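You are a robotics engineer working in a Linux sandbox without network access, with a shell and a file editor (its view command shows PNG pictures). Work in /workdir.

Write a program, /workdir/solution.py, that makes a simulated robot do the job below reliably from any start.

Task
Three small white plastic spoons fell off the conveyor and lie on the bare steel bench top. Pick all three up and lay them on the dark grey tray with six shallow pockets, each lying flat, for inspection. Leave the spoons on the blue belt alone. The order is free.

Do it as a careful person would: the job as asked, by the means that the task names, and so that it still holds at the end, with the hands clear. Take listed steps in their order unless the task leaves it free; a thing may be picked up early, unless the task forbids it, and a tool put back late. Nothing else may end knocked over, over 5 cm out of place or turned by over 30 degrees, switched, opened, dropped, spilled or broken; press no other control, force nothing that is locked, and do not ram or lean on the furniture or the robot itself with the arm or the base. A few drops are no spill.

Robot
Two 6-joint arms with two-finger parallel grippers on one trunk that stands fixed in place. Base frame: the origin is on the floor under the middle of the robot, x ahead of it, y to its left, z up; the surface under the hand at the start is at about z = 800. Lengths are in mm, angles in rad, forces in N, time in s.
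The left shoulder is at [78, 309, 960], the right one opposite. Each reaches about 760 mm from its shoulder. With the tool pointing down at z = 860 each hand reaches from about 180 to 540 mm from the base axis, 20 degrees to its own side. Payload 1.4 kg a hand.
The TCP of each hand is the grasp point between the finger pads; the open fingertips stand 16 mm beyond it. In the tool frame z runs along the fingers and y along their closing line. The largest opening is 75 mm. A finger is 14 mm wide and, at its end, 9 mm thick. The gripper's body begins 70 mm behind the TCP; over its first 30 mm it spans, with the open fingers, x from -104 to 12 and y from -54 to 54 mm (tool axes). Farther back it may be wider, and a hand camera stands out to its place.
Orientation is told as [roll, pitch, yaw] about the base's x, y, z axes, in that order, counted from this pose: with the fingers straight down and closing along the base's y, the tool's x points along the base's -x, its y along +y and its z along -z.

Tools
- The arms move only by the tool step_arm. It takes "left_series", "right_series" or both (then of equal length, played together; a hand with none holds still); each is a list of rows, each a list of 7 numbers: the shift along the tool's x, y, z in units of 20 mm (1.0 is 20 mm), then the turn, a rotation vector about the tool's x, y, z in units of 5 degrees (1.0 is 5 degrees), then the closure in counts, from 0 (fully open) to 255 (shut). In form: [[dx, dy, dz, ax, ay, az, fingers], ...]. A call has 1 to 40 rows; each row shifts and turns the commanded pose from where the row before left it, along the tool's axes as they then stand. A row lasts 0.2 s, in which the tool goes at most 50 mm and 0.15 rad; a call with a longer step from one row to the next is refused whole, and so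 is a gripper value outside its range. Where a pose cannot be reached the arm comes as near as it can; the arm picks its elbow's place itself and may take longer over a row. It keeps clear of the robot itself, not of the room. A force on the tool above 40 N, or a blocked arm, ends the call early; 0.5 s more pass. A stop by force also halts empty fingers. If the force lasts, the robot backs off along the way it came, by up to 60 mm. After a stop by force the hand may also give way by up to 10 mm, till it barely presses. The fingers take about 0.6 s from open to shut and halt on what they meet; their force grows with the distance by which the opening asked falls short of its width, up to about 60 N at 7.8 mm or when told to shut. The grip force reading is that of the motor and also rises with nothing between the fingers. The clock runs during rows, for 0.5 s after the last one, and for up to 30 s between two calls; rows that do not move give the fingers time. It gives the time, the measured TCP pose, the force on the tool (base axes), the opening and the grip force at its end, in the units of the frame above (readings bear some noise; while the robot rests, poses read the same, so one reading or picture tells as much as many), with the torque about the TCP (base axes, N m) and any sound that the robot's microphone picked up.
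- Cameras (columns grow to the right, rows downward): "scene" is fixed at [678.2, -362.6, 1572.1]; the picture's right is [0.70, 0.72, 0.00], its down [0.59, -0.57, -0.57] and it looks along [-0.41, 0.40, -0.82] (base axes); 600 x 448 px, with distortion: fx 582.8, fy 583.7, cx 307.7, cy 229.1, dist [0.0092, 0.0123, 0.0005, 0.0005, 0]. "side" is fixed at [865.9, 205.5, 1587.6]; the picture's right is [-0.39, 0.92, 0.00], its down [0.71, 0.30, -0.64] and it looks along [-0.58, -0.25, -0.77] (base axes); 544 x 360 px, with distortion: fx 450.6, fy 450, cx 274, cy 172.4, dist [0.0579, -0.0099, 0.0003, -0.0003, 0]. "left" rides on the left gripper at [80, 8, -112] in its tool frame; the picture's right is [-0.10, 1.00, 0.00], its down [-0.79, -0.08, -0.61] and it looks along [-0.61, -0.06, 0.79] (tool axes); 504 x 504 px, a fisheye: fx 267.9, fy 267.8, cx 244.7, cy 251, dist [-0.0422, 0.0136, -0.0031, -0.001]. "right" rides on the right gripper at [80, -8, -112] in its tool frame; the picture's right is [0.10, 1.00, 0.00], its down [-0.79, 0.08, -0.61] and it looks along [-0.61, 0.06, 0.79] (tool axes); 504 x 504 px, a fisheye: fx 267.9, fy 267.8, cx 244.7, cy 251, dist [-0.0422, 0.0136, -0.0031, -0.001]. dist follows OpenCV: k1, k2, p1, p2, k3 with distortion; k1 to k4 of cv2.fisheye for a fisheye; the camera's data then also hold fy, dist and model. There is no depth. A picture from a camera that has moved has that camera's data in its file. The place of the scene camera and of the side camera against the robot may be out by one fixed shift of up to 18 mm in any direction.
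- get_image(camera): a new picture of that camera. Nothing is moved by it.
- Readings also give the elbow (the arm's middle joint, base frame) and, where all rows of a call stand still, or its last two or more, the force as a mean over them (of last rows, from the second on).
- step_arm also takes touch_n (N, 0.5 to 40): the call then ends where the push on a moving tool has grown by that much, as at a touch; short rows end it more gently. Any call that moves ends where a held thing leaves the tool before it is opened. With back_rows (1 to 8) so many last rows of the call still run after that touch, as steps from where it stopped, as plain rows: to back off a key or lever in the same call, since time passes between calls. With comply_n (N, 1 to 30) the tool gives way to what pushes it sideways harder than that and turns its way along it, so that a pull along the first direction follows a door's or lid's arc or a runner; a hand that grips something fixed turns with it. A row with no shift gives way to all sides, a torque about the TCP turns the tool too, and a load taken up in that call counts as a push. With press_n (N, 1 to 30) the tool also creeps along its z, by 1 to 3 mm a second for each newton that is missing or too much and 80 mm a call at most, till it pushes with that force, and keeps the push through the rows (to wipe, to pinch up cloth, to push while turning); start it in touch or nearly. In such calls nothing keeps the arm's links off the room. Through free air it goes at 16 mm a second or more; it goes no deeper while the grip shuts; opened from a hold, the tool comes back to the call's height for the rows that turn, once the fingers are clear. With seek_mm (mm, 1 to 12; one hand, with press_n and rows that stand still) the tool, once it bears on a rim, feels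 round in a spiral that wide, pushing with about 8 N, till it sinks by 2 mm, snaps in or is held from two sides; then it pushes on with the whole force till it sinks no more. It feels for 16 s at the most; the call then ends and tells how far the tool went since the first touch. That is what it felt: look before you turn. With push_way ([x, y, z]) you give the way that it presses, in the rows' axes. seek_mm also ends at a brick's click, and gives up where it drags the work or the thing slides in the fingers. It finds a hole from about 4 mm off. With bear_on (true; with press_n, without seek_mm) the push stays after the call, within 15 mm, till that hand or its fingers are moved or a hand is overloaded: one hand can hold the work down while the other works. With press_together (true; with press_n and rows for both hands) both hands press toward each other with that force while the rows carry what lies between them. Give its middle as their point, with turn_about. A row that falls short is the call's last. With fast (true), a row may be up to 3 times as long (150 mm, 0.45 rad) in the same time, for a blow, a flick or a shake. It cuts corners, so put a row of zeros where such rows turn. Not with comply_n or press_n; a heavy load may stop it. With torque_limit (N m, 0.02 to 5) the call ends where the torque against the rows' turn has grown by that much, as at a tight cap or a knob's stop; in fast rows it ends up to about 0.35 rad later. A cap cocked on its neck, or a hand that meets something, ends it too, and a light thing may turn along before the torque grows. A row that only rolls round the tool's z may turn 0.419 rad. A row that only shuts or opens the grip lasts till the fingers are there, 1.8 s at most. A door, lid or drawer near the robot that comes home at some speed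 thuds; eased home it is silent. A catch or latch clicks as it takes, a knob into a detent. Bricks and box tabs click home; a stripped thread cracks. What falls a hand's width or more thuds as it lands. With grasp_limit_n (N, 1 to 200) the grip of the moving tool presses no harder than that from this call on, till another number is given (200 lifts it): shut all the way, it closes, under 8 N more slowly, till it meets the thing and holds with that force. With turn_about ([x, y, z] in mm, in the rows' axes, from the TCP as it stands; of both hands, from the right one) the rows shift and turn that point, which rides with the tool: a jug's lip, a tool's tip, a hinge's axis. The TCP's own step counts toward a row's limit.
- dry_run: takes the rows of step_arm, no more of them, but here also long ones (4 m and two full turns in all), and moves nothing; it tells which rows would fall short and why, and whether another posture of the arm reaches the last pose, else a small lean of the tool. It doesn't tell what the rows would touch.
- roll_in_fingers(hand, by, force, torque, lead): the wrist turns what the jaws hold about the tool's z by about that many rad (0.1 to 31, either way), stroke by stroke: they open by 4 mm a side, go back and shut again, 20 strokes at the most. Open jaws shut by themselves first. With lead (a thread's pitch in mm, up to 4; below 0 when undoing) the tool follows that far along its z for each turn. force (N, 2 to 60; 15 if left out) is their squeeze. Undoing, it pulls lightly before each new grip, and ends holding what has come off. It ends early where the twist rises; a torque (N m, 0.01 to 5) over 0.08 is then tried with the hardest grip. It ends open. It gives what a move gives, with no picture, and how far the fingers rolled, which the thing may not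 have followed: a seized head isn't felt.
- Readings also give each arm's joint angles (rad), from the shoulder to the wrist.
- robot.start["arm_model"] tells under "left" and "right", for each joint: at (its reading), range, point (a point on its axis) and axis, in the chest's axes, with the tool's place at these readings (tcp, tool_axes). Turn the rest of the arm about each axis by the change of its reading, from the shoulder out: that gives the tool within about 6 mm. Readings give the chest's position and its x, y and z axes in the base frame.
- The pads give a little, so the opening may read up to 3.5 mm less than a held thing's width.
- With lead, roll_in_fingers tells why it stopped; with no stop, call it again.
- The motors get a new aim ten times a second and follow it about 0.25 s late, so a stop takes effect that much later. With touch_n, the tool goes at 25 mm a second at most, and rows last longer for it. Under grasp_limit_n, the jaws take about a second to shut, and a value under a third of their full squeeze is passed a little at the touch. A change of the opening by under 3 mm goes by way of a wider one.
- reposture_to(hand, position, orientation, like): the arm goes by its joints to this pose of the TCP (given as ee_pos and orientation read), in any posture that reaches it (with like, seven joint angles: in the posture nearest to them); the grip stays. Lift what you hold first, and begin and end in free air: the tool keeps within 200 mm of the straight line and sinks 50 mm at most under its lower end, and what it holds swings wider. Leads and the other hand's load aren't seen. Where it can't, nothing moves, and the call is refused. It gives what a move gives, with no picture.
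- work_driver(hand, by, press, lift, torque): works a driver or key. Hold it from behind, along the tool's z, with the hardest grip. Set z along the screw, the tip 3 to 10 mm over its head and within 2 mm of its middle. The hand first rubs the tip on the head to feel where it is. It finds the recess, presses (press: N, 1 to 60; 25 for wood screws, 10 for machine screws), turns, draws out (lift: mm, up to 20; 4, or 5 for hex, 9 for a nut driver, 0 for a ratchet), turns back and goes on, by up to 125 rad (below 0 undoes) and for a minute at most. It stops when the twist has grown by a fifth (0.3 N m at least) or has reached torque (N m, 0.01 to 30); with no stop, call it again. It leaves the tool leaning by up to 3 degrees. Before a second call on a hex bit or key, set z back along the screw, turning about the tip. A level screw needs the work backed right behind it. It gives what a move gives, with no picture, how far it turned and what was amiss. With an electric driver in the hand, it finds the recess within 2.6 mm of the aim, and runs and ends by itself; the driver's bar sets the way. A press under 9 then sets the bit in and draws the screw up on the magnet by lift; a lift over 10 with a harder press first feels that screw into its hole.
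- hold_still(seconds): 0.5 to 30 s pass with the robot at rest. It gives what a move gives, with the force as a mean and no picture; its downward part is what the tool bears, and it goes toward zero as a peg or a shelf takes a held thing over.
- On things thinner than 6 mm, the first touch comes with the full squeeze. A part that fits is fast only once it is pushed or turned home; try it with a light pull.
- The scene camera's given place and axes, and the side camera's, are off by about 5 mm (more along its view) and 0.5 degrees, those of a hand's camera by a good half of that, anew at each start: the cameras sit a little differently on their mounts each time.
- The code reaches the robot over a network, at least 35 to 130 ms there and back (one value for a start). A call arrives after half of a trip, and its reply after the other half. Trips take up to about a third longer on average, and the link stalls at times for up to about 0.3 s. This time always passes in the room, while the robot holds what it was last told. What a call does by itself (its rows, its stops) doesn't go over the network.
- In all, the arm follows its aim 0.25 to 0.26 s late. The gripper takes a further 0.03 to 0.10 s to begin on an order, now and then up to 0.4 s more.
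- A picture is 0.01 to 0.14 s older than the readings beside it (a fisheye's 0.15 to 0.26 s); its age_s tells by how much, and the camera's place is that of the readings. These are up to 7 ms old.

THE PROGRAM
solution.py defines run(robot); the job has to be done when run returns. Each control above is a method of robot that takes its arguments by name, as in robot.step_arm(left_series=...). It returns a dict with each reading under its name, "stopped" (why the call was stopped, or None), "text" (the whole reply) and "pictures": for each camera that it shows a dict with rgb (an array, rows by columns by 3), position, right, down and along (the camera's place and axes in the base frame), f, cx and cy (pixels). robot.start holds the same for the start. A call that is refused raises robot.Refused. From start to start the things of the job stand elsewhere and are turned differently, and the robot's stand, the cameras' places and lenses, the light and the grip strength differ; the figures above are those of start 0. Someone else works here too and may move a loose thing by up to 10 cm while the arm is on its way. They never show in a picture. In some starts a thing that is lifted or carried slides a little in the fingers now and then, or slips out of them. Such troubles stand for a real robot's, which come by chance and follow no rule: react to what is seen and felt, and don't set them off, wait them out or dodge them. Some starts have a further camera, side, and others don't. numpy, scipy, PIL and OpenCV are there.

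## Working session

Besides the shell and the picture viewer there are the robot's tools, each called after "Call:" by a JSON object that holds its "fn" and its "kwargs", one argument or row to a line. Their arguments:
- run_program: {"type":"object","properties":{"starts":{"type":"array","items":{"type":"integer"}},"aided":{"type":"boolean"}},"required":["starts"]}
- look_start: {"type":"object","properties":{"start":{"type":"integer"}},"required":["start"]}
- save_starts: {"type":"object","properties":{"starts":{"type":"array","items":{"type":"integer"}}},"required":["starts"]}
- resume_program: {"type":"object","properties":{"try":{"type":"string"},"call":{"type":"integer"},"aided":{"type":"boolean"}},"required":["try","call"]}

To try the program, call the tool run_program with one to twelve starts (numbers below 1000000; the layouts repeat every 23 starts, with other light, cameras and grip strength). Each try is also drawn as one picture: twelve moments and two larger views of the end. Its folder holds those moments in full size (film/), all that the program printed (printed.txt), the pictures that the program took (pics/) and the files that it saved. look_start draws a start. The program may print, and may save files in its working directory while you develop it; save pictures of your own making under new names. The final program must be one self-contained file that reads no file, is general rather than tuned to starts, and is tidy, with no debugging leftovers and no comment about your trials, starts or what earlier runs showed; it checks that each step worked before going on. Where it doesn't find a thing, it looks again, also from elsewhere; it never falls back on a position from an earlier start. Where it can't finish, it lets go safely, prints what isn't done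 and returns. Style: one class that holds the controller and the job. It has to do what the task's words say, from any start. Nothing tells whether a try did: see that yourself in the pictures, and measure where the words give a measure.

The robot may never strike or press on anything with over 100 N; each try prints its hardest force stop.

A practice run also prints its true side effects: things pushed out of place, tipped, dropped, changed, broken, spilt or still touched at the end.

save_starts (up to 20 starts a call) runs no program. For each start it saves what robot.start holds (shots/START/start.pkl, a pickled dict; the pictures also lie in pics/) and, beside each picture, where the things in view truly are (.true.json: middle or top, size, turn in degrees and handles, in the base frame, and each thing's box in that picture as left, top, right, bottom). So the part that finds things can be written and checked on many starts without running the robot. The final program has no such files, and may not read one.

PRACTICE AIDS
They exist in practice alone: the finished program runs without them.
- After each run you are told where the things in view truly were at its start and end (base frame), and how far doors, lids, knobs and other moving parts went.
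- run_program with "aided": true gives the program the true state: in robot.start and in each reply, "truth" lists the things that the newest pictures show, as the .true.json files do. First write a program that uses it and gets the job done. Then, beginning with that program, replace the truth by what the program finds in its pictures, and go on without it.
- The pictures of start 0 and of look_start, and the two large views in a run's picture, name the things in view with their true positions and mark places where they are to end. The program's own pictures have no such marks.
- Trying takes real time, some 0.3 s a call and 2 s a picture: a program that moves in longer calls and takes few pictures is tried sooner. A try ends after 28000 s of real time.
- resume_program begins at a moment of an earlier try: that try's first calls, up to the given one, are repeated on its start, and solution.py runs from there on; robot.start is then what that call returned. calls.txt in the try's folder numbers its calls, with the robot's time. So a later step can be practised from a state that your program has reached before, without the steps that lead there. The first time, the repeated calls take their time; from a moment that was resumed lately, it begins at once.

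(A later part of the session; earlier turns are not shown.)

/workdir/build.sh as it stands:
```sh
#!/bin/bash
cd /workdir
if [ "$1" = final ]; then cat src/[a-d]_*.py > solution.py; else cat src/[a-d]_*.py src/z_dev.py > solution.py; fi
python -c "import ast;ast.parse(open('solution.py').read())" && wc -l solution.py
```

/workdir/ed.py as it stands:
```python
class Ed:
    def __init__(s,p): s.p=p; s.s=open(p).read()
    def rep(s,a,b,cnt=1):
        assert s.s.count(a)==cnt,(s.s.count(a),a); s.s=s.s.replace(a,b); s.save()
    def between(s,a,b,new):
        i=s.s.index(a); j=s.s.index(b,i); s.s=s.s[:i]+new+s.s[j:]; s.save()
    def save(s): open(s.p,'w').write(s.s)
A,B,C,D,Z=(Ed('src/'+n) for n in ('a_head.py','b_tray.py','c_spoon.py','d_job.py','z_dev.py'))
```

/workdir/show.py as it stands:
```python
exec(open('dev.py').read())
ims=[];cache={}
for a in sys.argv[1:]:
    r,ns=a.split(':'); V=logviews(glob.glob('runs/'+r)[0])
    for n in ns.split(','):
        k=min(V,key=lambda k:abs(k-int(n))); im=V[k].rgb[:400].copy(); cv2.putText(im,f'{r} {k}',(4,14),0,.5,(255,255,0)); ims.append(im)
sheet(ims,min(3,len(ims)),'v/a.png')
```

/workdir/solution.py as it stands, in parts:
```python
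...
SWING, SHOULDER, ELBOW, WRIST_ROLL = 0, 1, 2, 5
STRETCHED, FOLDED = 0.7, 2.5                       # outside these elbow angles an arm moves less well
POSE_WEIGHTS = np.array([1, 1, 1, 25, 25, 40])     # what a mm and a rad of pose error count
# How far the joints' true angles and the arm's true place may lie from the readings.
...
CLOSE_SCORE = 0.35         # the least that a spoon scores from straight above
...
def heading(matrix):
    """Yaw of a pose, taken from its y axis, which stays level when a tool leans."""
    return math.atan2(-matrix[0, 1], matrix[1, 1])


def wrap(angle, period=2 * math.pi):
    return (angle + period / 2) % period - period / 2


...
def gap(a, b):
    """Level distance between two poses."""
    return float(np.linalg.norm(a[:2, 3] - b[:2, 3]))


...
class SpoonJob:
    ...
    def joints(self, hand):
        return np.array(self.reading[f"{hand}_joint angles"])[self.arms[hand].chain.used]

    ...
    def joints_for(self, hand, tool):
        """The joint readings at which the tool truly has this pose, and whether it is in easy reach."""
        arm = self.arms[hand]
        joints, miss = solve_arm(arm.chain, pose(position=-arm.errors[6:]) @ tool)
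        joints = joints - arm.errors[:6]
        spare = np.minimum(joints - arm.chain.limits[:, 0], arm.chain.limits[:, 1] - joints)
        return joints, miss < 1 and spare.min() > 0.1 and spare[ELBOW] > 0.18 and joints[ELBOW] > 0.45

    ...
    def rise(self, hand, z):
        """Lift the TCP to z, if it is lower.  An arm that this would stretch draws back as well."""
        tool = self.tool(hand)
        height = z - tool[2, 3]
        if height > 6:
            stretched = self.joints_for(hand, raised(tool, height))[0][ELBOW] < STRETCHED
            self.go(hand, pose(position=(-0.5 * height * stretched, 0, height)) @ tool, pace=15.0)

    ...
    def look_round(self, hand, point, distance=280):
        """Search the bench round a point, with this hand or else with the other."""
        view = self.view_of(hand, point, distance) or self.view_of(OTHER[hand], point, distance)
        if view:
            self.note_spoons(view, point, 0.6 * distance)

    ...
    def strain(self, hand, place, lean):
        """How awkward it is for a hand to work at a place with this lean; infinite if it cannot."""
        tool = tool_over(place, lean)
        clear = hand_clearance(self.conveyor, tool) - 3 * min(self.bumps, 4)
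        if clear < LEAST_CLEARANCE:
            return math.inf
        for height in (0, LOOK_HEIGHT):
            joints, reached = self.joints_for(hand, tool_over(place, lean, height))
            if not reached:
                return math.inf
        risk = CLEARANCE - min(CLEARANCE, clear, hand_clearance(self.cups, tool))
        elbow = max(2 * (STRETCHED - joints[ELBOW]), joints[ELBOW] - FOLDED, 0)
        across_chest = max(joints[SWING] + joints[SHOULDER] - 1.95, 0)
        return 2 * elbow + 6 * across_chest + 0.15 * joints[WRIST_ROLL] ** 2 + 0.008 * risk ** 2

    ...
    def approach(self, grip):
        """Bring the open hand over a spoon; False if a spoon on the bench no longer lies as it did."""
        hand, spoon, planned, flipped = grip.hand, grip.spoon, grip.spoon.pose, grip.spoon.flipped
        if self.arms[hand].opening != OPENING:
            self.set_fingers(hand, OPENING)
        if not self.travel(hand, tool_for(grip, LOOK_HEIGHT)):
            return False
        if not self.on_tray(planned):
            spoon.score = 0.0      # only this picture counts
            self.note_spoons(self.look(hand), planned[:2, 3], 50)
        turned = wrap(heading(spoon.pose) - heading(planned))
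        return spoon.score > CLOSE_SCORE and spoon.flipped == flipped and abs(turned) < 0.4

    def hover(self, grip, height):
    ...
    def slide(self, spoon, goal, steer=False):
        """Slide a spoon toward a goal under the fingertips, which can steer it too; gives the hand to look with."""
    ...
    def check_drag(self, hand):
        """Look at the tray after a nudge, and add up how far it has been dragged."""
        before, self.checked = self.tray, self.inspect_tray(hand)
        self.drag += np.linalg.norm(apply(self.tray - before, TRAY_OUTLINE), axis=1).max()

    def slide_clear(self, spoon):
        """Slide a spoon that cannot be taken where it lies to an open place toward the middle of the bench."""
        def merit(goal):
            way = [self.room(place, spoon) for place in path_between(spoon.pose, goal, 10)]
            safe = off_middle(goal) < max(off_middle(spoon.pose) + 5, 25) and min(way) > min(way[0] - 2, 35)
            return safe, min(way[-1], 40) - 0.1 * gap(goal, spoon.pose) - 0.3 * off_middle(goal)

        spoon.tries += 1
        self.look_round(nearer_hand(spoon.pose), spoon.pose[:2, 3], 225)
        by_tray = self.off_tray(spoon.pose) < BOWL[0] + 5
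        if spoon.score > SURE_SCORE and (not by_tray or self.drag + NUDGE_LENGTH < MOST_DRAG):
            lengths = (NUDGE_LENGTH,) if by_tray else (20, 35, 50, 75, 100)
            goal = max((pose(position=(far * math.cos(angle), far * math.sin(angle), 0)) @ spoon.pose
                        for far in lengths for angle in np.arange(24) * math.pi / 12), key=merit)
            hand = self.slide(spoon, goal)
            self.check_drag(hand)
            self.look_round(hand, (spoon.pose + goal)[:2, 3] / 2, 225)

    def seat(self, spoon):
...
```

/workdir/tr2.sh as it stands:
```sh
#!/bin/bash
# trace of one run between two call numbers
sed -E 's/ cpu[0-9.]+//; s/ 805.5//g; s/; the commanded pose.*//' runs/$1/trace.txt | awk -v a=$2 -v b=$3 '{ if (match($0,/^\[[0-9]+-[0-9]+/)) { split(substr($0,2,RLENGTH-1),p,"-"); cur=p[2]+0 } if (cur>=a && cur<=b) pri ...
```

View /workdir/v/a.png

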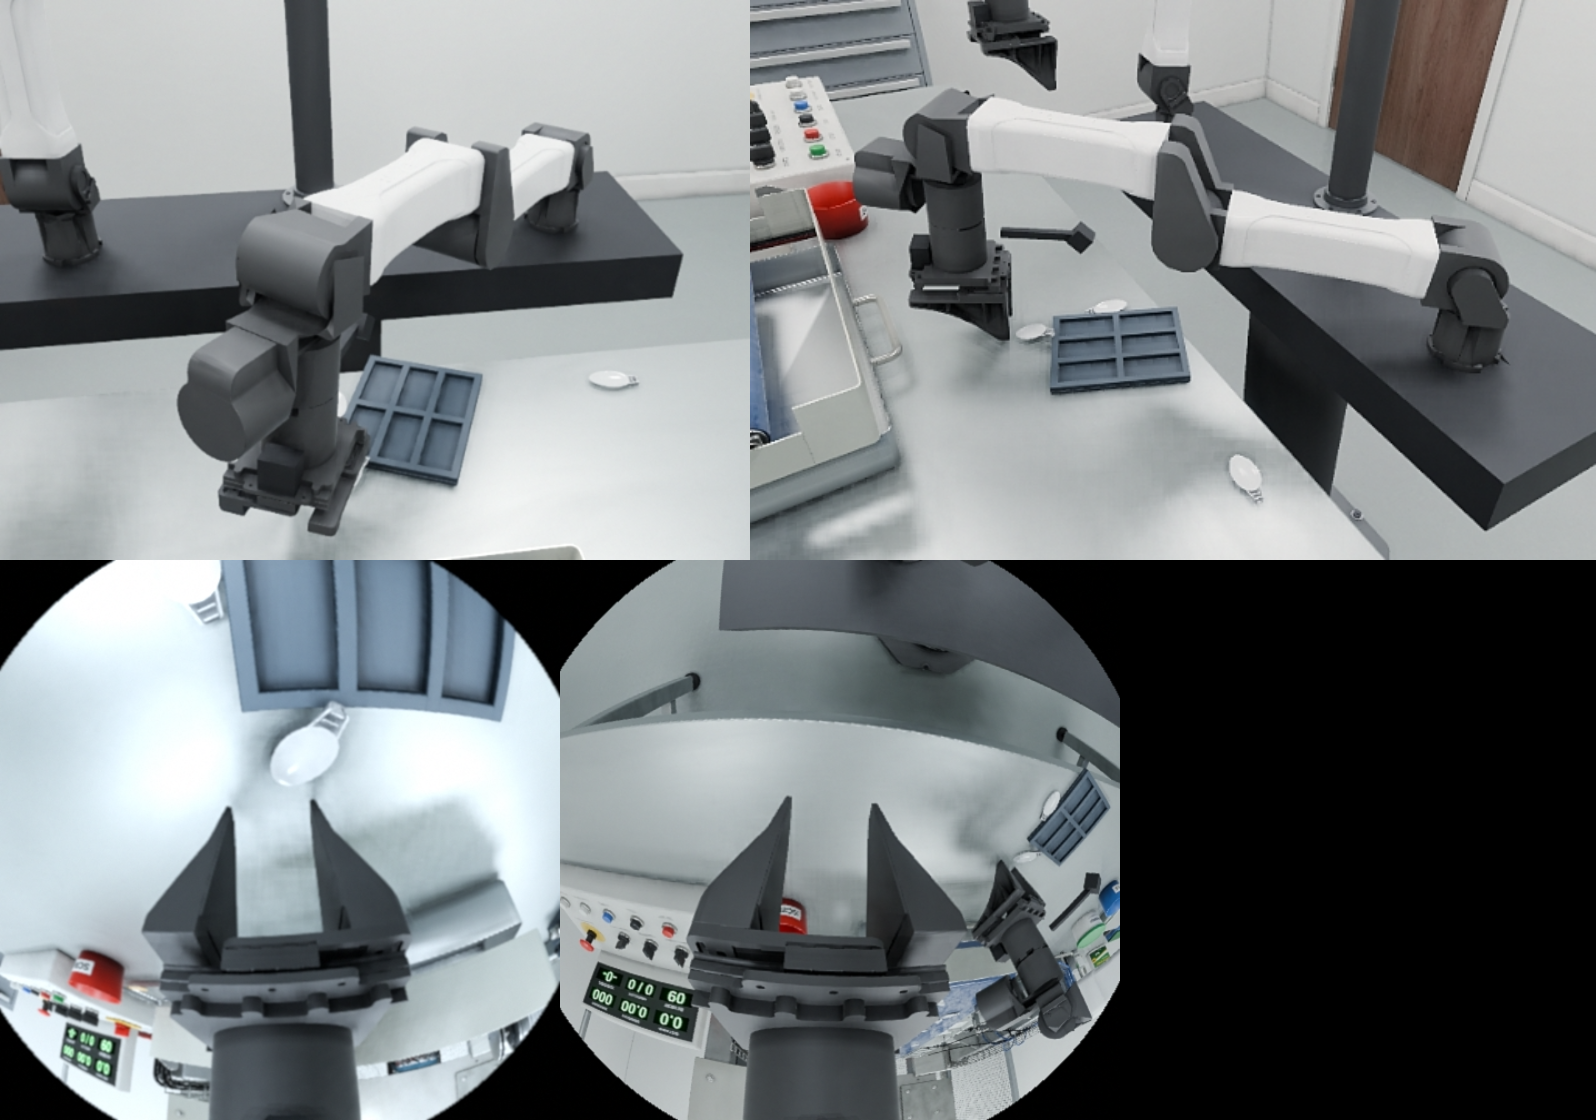

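```bash
cd /workdir && W=130 ./tr2.sh 036_start10 160 222 | grep -v measure_tray; echo; W=130 ./tr2.sh 036_start13 312 364 | grep -v measure_tray; python show.py 036_start10:165,171,184
```

```text
[157-160 t272] inspect_tray True laid  | (652.7 -330.9 -84)0.32/0 (455.9 127.8 172)0.63/0 (352.1 -61.8 24)0.61/0 (315.9 -46.8 93)0
[160-160 t272] plan left (315.9 -46.8 93) turned -160 lean 0 cost 2.02
[164-169 t297] settle [-0.1  0.3  1.4] [ 0.   0.  -0.3] deg F [-1.8, 2.0, 0.9]
     match 0.61 (315.4 -50.7 93) moved (-1.5 -0.1 0.0 1)
[171-177 t303] touch_down h 3.9 [-0.6  1.3 -4.3] [1.2 0.8 0. ] deg F [4.9, -5.6, 3.0]
     match 0.83 (314.9 -47.9 809.4 93) moved (2.8 0.4 0.0 -0)
[179-181 t308] settle [ 0.6  0.9 -1.1] [0.  0.1 0.2] deg F [0.7, 0.6, -1.8]
     match 0.75 (314.7 -48.5 809.4 93) moved (-0.6 0.2 0.0 -1)
[183-192 t317] touch_down h 0.3 [-2.4  2.  -2.3] [1.7 1.  0.2] deg F [3.7, -4.0, -0.8]
     match 0.80 (316.4 -47.1 809.7 94) moved (1.4 -1.7 0.0 1)
[194-196 t320] settle [-0.3  0.1 -0.9] [-0.1 -0.  -0.2] deg F [-3.6, 4.1, -0.3]
     match 0.77 (316.2 -46.3 809.7 94) moved (0.7 0.2 0.0 -0)
[198-206 t328] touch_down h -0.3 [-1.   0.9  0.1] [ 0.7  0.3 -0. ] deg F [2.1, -3.2, 1.5]
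     match 0.80 (315.9 -47.4 809.4 93) moved (-1.0 0.4 0.0 -1)
[208-210 t332] set_fingers left 0 -> 27.5 f 12.1 at (315.8 -47.6 819.9 -66)
[160-210 t332] pick [ 0.4  0.  10.5]
     match 0.80 (407.4 92.2 840.3 169) moved (1.9 -0.3 -0.0 -2)
[214-218 t342] settle [ 0.1 -0.6  0.2] [ 0.1 -0.  -0. ] deg F [-1.7, 0.4, -0.1]
     match 0.80 (409.7 89.8 822.7 170) moved (-0.0 -0.3 -0.0 -1)
[220-221 t346] set_fingers left 40.0 -> 40.0 f 0.0 at (411.8 89.2 833.1 -6)
[210-221 t346] lay True

[312-312 t492] plan left (436.8 -16.0 -28) turned -0 lean 14 cost 0.76
[317-321 t517] settle [ 0.4 -0.6  0.6] [0.1 0.4 0.2] deg F [0.1, 0.9, -1.1]
     match 0.44 (437.1 -20.0 -28) moved (0.8 -0.7 0.0 -2)
[323-330 t524] touch_down h 4.5 [ 0.3 -0.1 -4.9] [1.2 1.7 0.1] deg F [-7.6, 8.6, 0.4]
     match 0.54 (433.2 -17.3 810.0 -26) moved (-4.7 0.6 0.0 2)
[332-334 t528] settle [ 1.  -0.1  0.4] [ 0.3  0.1 -0. ] deg F [2.3, -0.8, 1.1]
     match 0.43 (433.4 -17.4 810.0 -27) moved (0.3 -0.1 0.0 -1)
[336-345 t536] touch_down h -0.1 [-1.8  0.3 -0.3] [ 1.2  1.2 -0.4] deg F [-4.1, 3.7, 0.9]
     match 0.53 (433.7 -17.2 810.0 -28) moved (0.1 0.4 0.0 -1)
[348-350 t541] set_fingers left 0 -> 24.8 f 12.3 at (433.4 -17.3 822.7 -26)
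[312-350 t541] pick [ 3.2 -0.  12.3]
     match 0.68 (364.9 58.2 839.1 -24) moved (0.3 -0.3 -0.0 -2)
[355-361 t552] settle [0.2 0.7 0.3] [0.6 0.7 0.3] deg F [-2.5, 1.9, -0.4]
     match 0.77 (367.8 57.6 823.2 -21) moved (0.6 0.1 -0.0 1)
[363-364 t555] set_fingers left 40.0 -> 40.0 f 0.0 at (366.9 58.8 835.8 -20)
[350-364 t555] lay True
```

View /workdir/v/a.png

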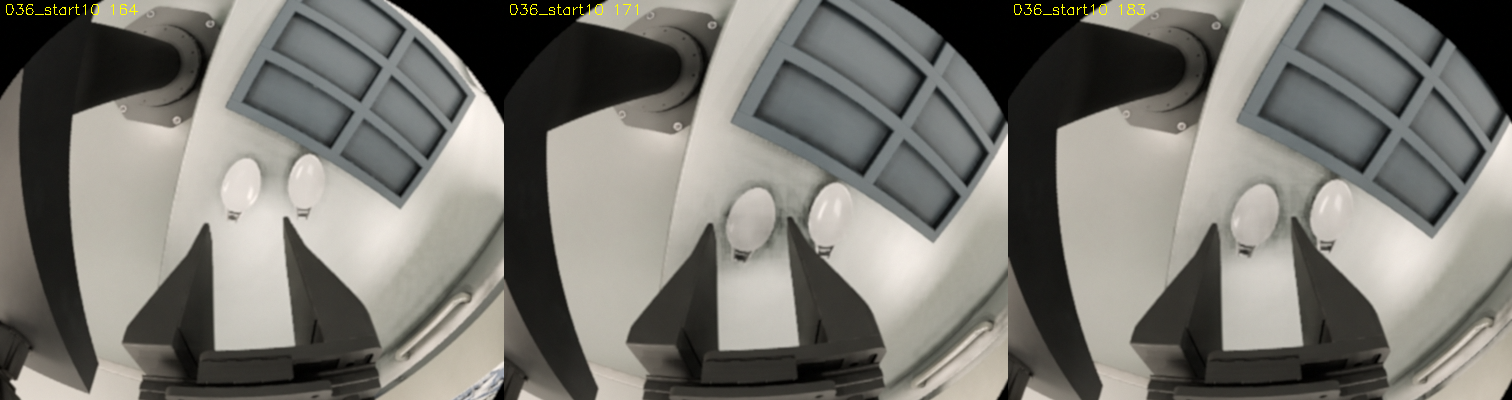

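```bash
cd /workdir && cat > e10.py <<'EOF'
from ed import *
A.rep('''STRETCHED, FOLDED = 0.7, 2.5                       # outside these elbow angles an arm moves less well
''','''EASY_ELBOW = (1.0, 2.5)    # outside these angles an arm moves less well,
STRAIGHT_ELBOW = 0.65      # and under this it is about a centimetre from full stretch
''')
D.rep('''spare[ELBOW] > 0.18 and joints[ELBOW] > 0.45''','''spare[ELBOW] > 0.18 and joints[ELBOW] > STRAIGHT_ELBOW''')
D.rep('''        return joints, miss < 1 and spare.min() > 0.1 and spare[ELBOW] > 0.18 and joints[ELBOW] > STRAIGHT_ELBOW''',
'''        return joints, miss < 1 and spare.min() > 0.1 and spare[ELBOW] > 0.18 and joints[ELBOW] > STRAIGHT_ELBOW''')
D.rep('''[0][ELBOW] < STRETCHED''','''[0][ELBOW] < STRAIGHT_ELBOW + 0.1''')
D.rep('''        elbow = max(2 * (STRETCHED - joints[ELBOW]), joints[ELBOW] - FOLDED, 0)
''','''        elbow = abs(joints[ELBOW] - np.clip(joints[ELBOW], *EASY_ELBOW))
''')
D.rep('''        turned = wrap(heading(spoon.pose) - heading(planned))
        return spoon.score > CLOSE_SCORE and spoon.flipped == flipped and abs(turned) < 0.4
''','''        same = spoon.flipped == flipped and abs(wrap(heading(spoon.pose) - heading(planned))) < 0.4
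        return spoon.score > CLOSE_SCORE and same and self.strain(hand, spoon.pose @ grip.offset, grip.lean) < math.inf
''')
D.rep('''            hand = self.slide(spoon, goal)
            self.check_drag(hand)
            self.look_round(hand, (spoon.pose + goal)[:2, 3] / 2, 225)
''','''            before, hand = spoon.pose, self.slide(spoon, goal)
            self.check_drag(hand)
            self.look_round(hand, (before + goal)[:2, 3] / 2, 225)
            if gap(before, spoon.pose) > 10:
                spoon.tries = 0
''')
EOF
python e10.py && ./build.sh && (python t40.py > /tmp/a0.txt & python t40.py 15 10 > /tmp/a1.txt & wait); cut -c1-130 /tmp/a0.txt; echo; grep -h -E 'RELAY|NONE|T-?(20|160)|c[3-9]\.' /tmp/a1.txt | cut -c1-160; awk 'length>120' solution.py | head -3 | cut -c1-80
```

```text
1389 solution.py
0 | l(543,150) L20 T-0 c1.1 cl60 >3 cl193 | r(377,-264) L0 T180 c0.3 cl157 >4 cl159 | r(397,-157) L0 T-0 c0.3 cl138 >0 cl204
1 | r(398,-184) L20 T180 c1.4 cl113 >5 cl106 | r(289,-182) L30 T180 c2.0 cl245 >2 cl57 | l(304,37) L0 T-0 c0.2 cl217 >3 cl76
2 | r(467,-162) L0 T180 c3.0 cl26 >5 cl76 | r(345,-210) L14 T-0 c1.3 cl108 >2 cl26 | l(431,173) L0 T-0 c0.2 cl33 >3 cl68
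3 | r(332,-270) L0 T180 c0.2 cl137 >2 cl68 | r(274,56) L0 T180 c0.1 cl213 >1 cl72 | r(267,-317) L0 T-0 c0.0 cl177 >0 cl77
4 | l(239,74) L0 T180 c0.2 cl202 >0 cl132 | r(387,-174) L0 T180 c0.1 cl57 >2 cl134 | r(348,-317) L0 T180 c0.1 cl92 >1 cl133
5 | r(432,-94) L0 T-0 c0.5 cl53 >5 cl100 | l(465,235) L0 T180 c0.2 cl49 >3 cl95 | l(297,9) L0 T180 c0.2 cl190 >4 cl97
6 | r(493,-82) L7 T180 c1.0 cl47 >5 cl277 | r(417,-157) L0 T180 c0.2 cl67 >4 cl238 | l(377,164) L0 T180 c0.1 cl114 >2 cl279
7 | l(388,197) L7 T-0 c0.6 cl122 >2 cl106 | r(281,-76) L0 T180 c0.2 cl253 >3 cl43 | r(479,-241) L0 T180 c0.4 cl35 >0 cl114
8 | r(470,-62) L7 T-0 c3.6 cl24 >4 cl198 | l(411,86) L0 T180 c0.4 cl52 >2 cl271 | r(339,-263) L0 T180 c0.4 cl125 >1 cl212
9 | r(457,-261) L0 T-0 c0.2 cl95 >5 cl252 | l(395,233) L7 T180 c0.6 cl173 >4 cl216 | r(393,-319) L0 T-0 c0.3 cl158 >3 cl174
10 | r(343,-233) L0 T-0 c0.5 cl196 >5 cl167 | r(358,-73) L0 T-0 c0.4 cl187 >4 cl161 | l(424,241) L0 T-0 c0.3 cl131 >0 cl84
11 | r(323,-262) L0 T-0 c0.4 cl193 >5 cl185 | r(326,-153) L0 T-0 c0.4 cl157 >2 cl154 | l(415,225) L0 T-0 c0.2 cl98 >4 cl123
12 | l(505,177) L0 T-0 c0.3 cl40 >5 cl83 | r(324,-101) L0 T-0 c0.3 cl172 >0 cl158 | r(373,-225) L0 T180 c0.3 cl110 >1 cl156
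13 | l(316,286) L0 T180 c0.3 cl222 >0 cl92 | r(343,-205) L0 T-0 c0.2 cl157 >2 cl122 | r(282,-124) L0 T180 c0.4 cl208 >5 cl189
14 | r(527,-97) L30 T-0 c2.9 cl53 >3 cl187 | l(338,206) L0 T180 c0.3 cl202 >2 cl161 | r(392,-235) L0 T-0 c0.2 cl144 >4 cl121
15 | r(465,-194) L7 T-0 c0.8 cl27 >2 cl139 | r(332,-206) L0 T180 c0.3 cl150 >1 cl105 | l(337,111) L0 T-0 c0.2 cl145 >3 cl128
16 | l(532,225) L30 T-0 c2.4 cl138 >2 cl130 | r(335,-133) L0 T180 c0.6 cl203 >0 cl69 | r(429,-293) L7 T180 c0.7 cl133 >1 cl83
17 | r(270,-301) L0 T180 c0.2 cl212 >5 cl171 | l(348,140) L0 T180 c0.1 cl114 >2 cl219 | r(286,-177) L0 T180 c0.1 cl195 >4 cl133
18 | r(502,-139) L30 T-0 c1.8 cl29 >3 cl124 | l(401,225) L0 T180 c0.4 cl160 >2 cl129 | r(358,-241) L0 T180 c0.4 cl149 >0 cl143
19 | r(408,-48) L0 T-0 c0.6 cl133 >0 cl125 | r(345,-242) L20 T180 c1.2 cl168 >3 cl86 | l(425,179) L0 T-0 c0.3 cl114 >5 cl44
20 | l(568,137) L25 T180 c1.7 cl46 >0 cl114 | r(491,-191) L20 T-0 c1.3 cl23 >2 cl106 | r(360,-281) L0 T180 c0.3 cl122 >5 cl145
21 | r(492,-250) L20 T-0 c1.1 cl32 >0 cl232 | l(359,168) L0 T180 c0.5 cl172 >1 cl195 | r(386,-270) L0 T-0 c0.1 cl98 >2 cl153
22 | l(461,127) L30 T180 c1.6 cl28 >0 cl128 | r(321,-257) L0 T180 c0.3 cl112 >5 cl213 | r(394,-226) L0 T180 c0.3 cl38 >4 cl189

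2 | r(482,-152) L0 T180 c3.4 cl26 >5 cl76 | r(360,-200) L25 T-0 c1.6 cl122 >2 cl47 | l(446,183) L0 T-0 c0.2 cl33 >3 cl68
8 | l(485,-52) L30 T180 c4.0 cl23 >2 cl259 | r(354,-253) L0 T180 c0.4 cl125 >1 cl212 | l(426,96) L0 T180 c0.4 cl52 >0 cl195
14 | r(542,-87) L25 T-20 c4.3 cl63 >3 cl178 | r(407,-225) L0 T-0 c0.4 cl144 >4 cl121 | l(353,216) L0 T180 c0.3 cl202 >2 cl161
            if 'sound' in o.get('text', '') or 'thud' in o.get('text', ''): prin
        if txt: print('[%d-%d t%.0f cpu%.1f] %s %s' % (n, self.robot.n, self.rea
def _laid(j): return ' '.join('%s%s%s%s' % (s.pockets, _p(inverse(j.tray) @ s.po
```

```bash
cd /workdir && rm -rf src_v6 && cp -r src src_v6 && ./build.sh
```

```text
1389 solution.py
```

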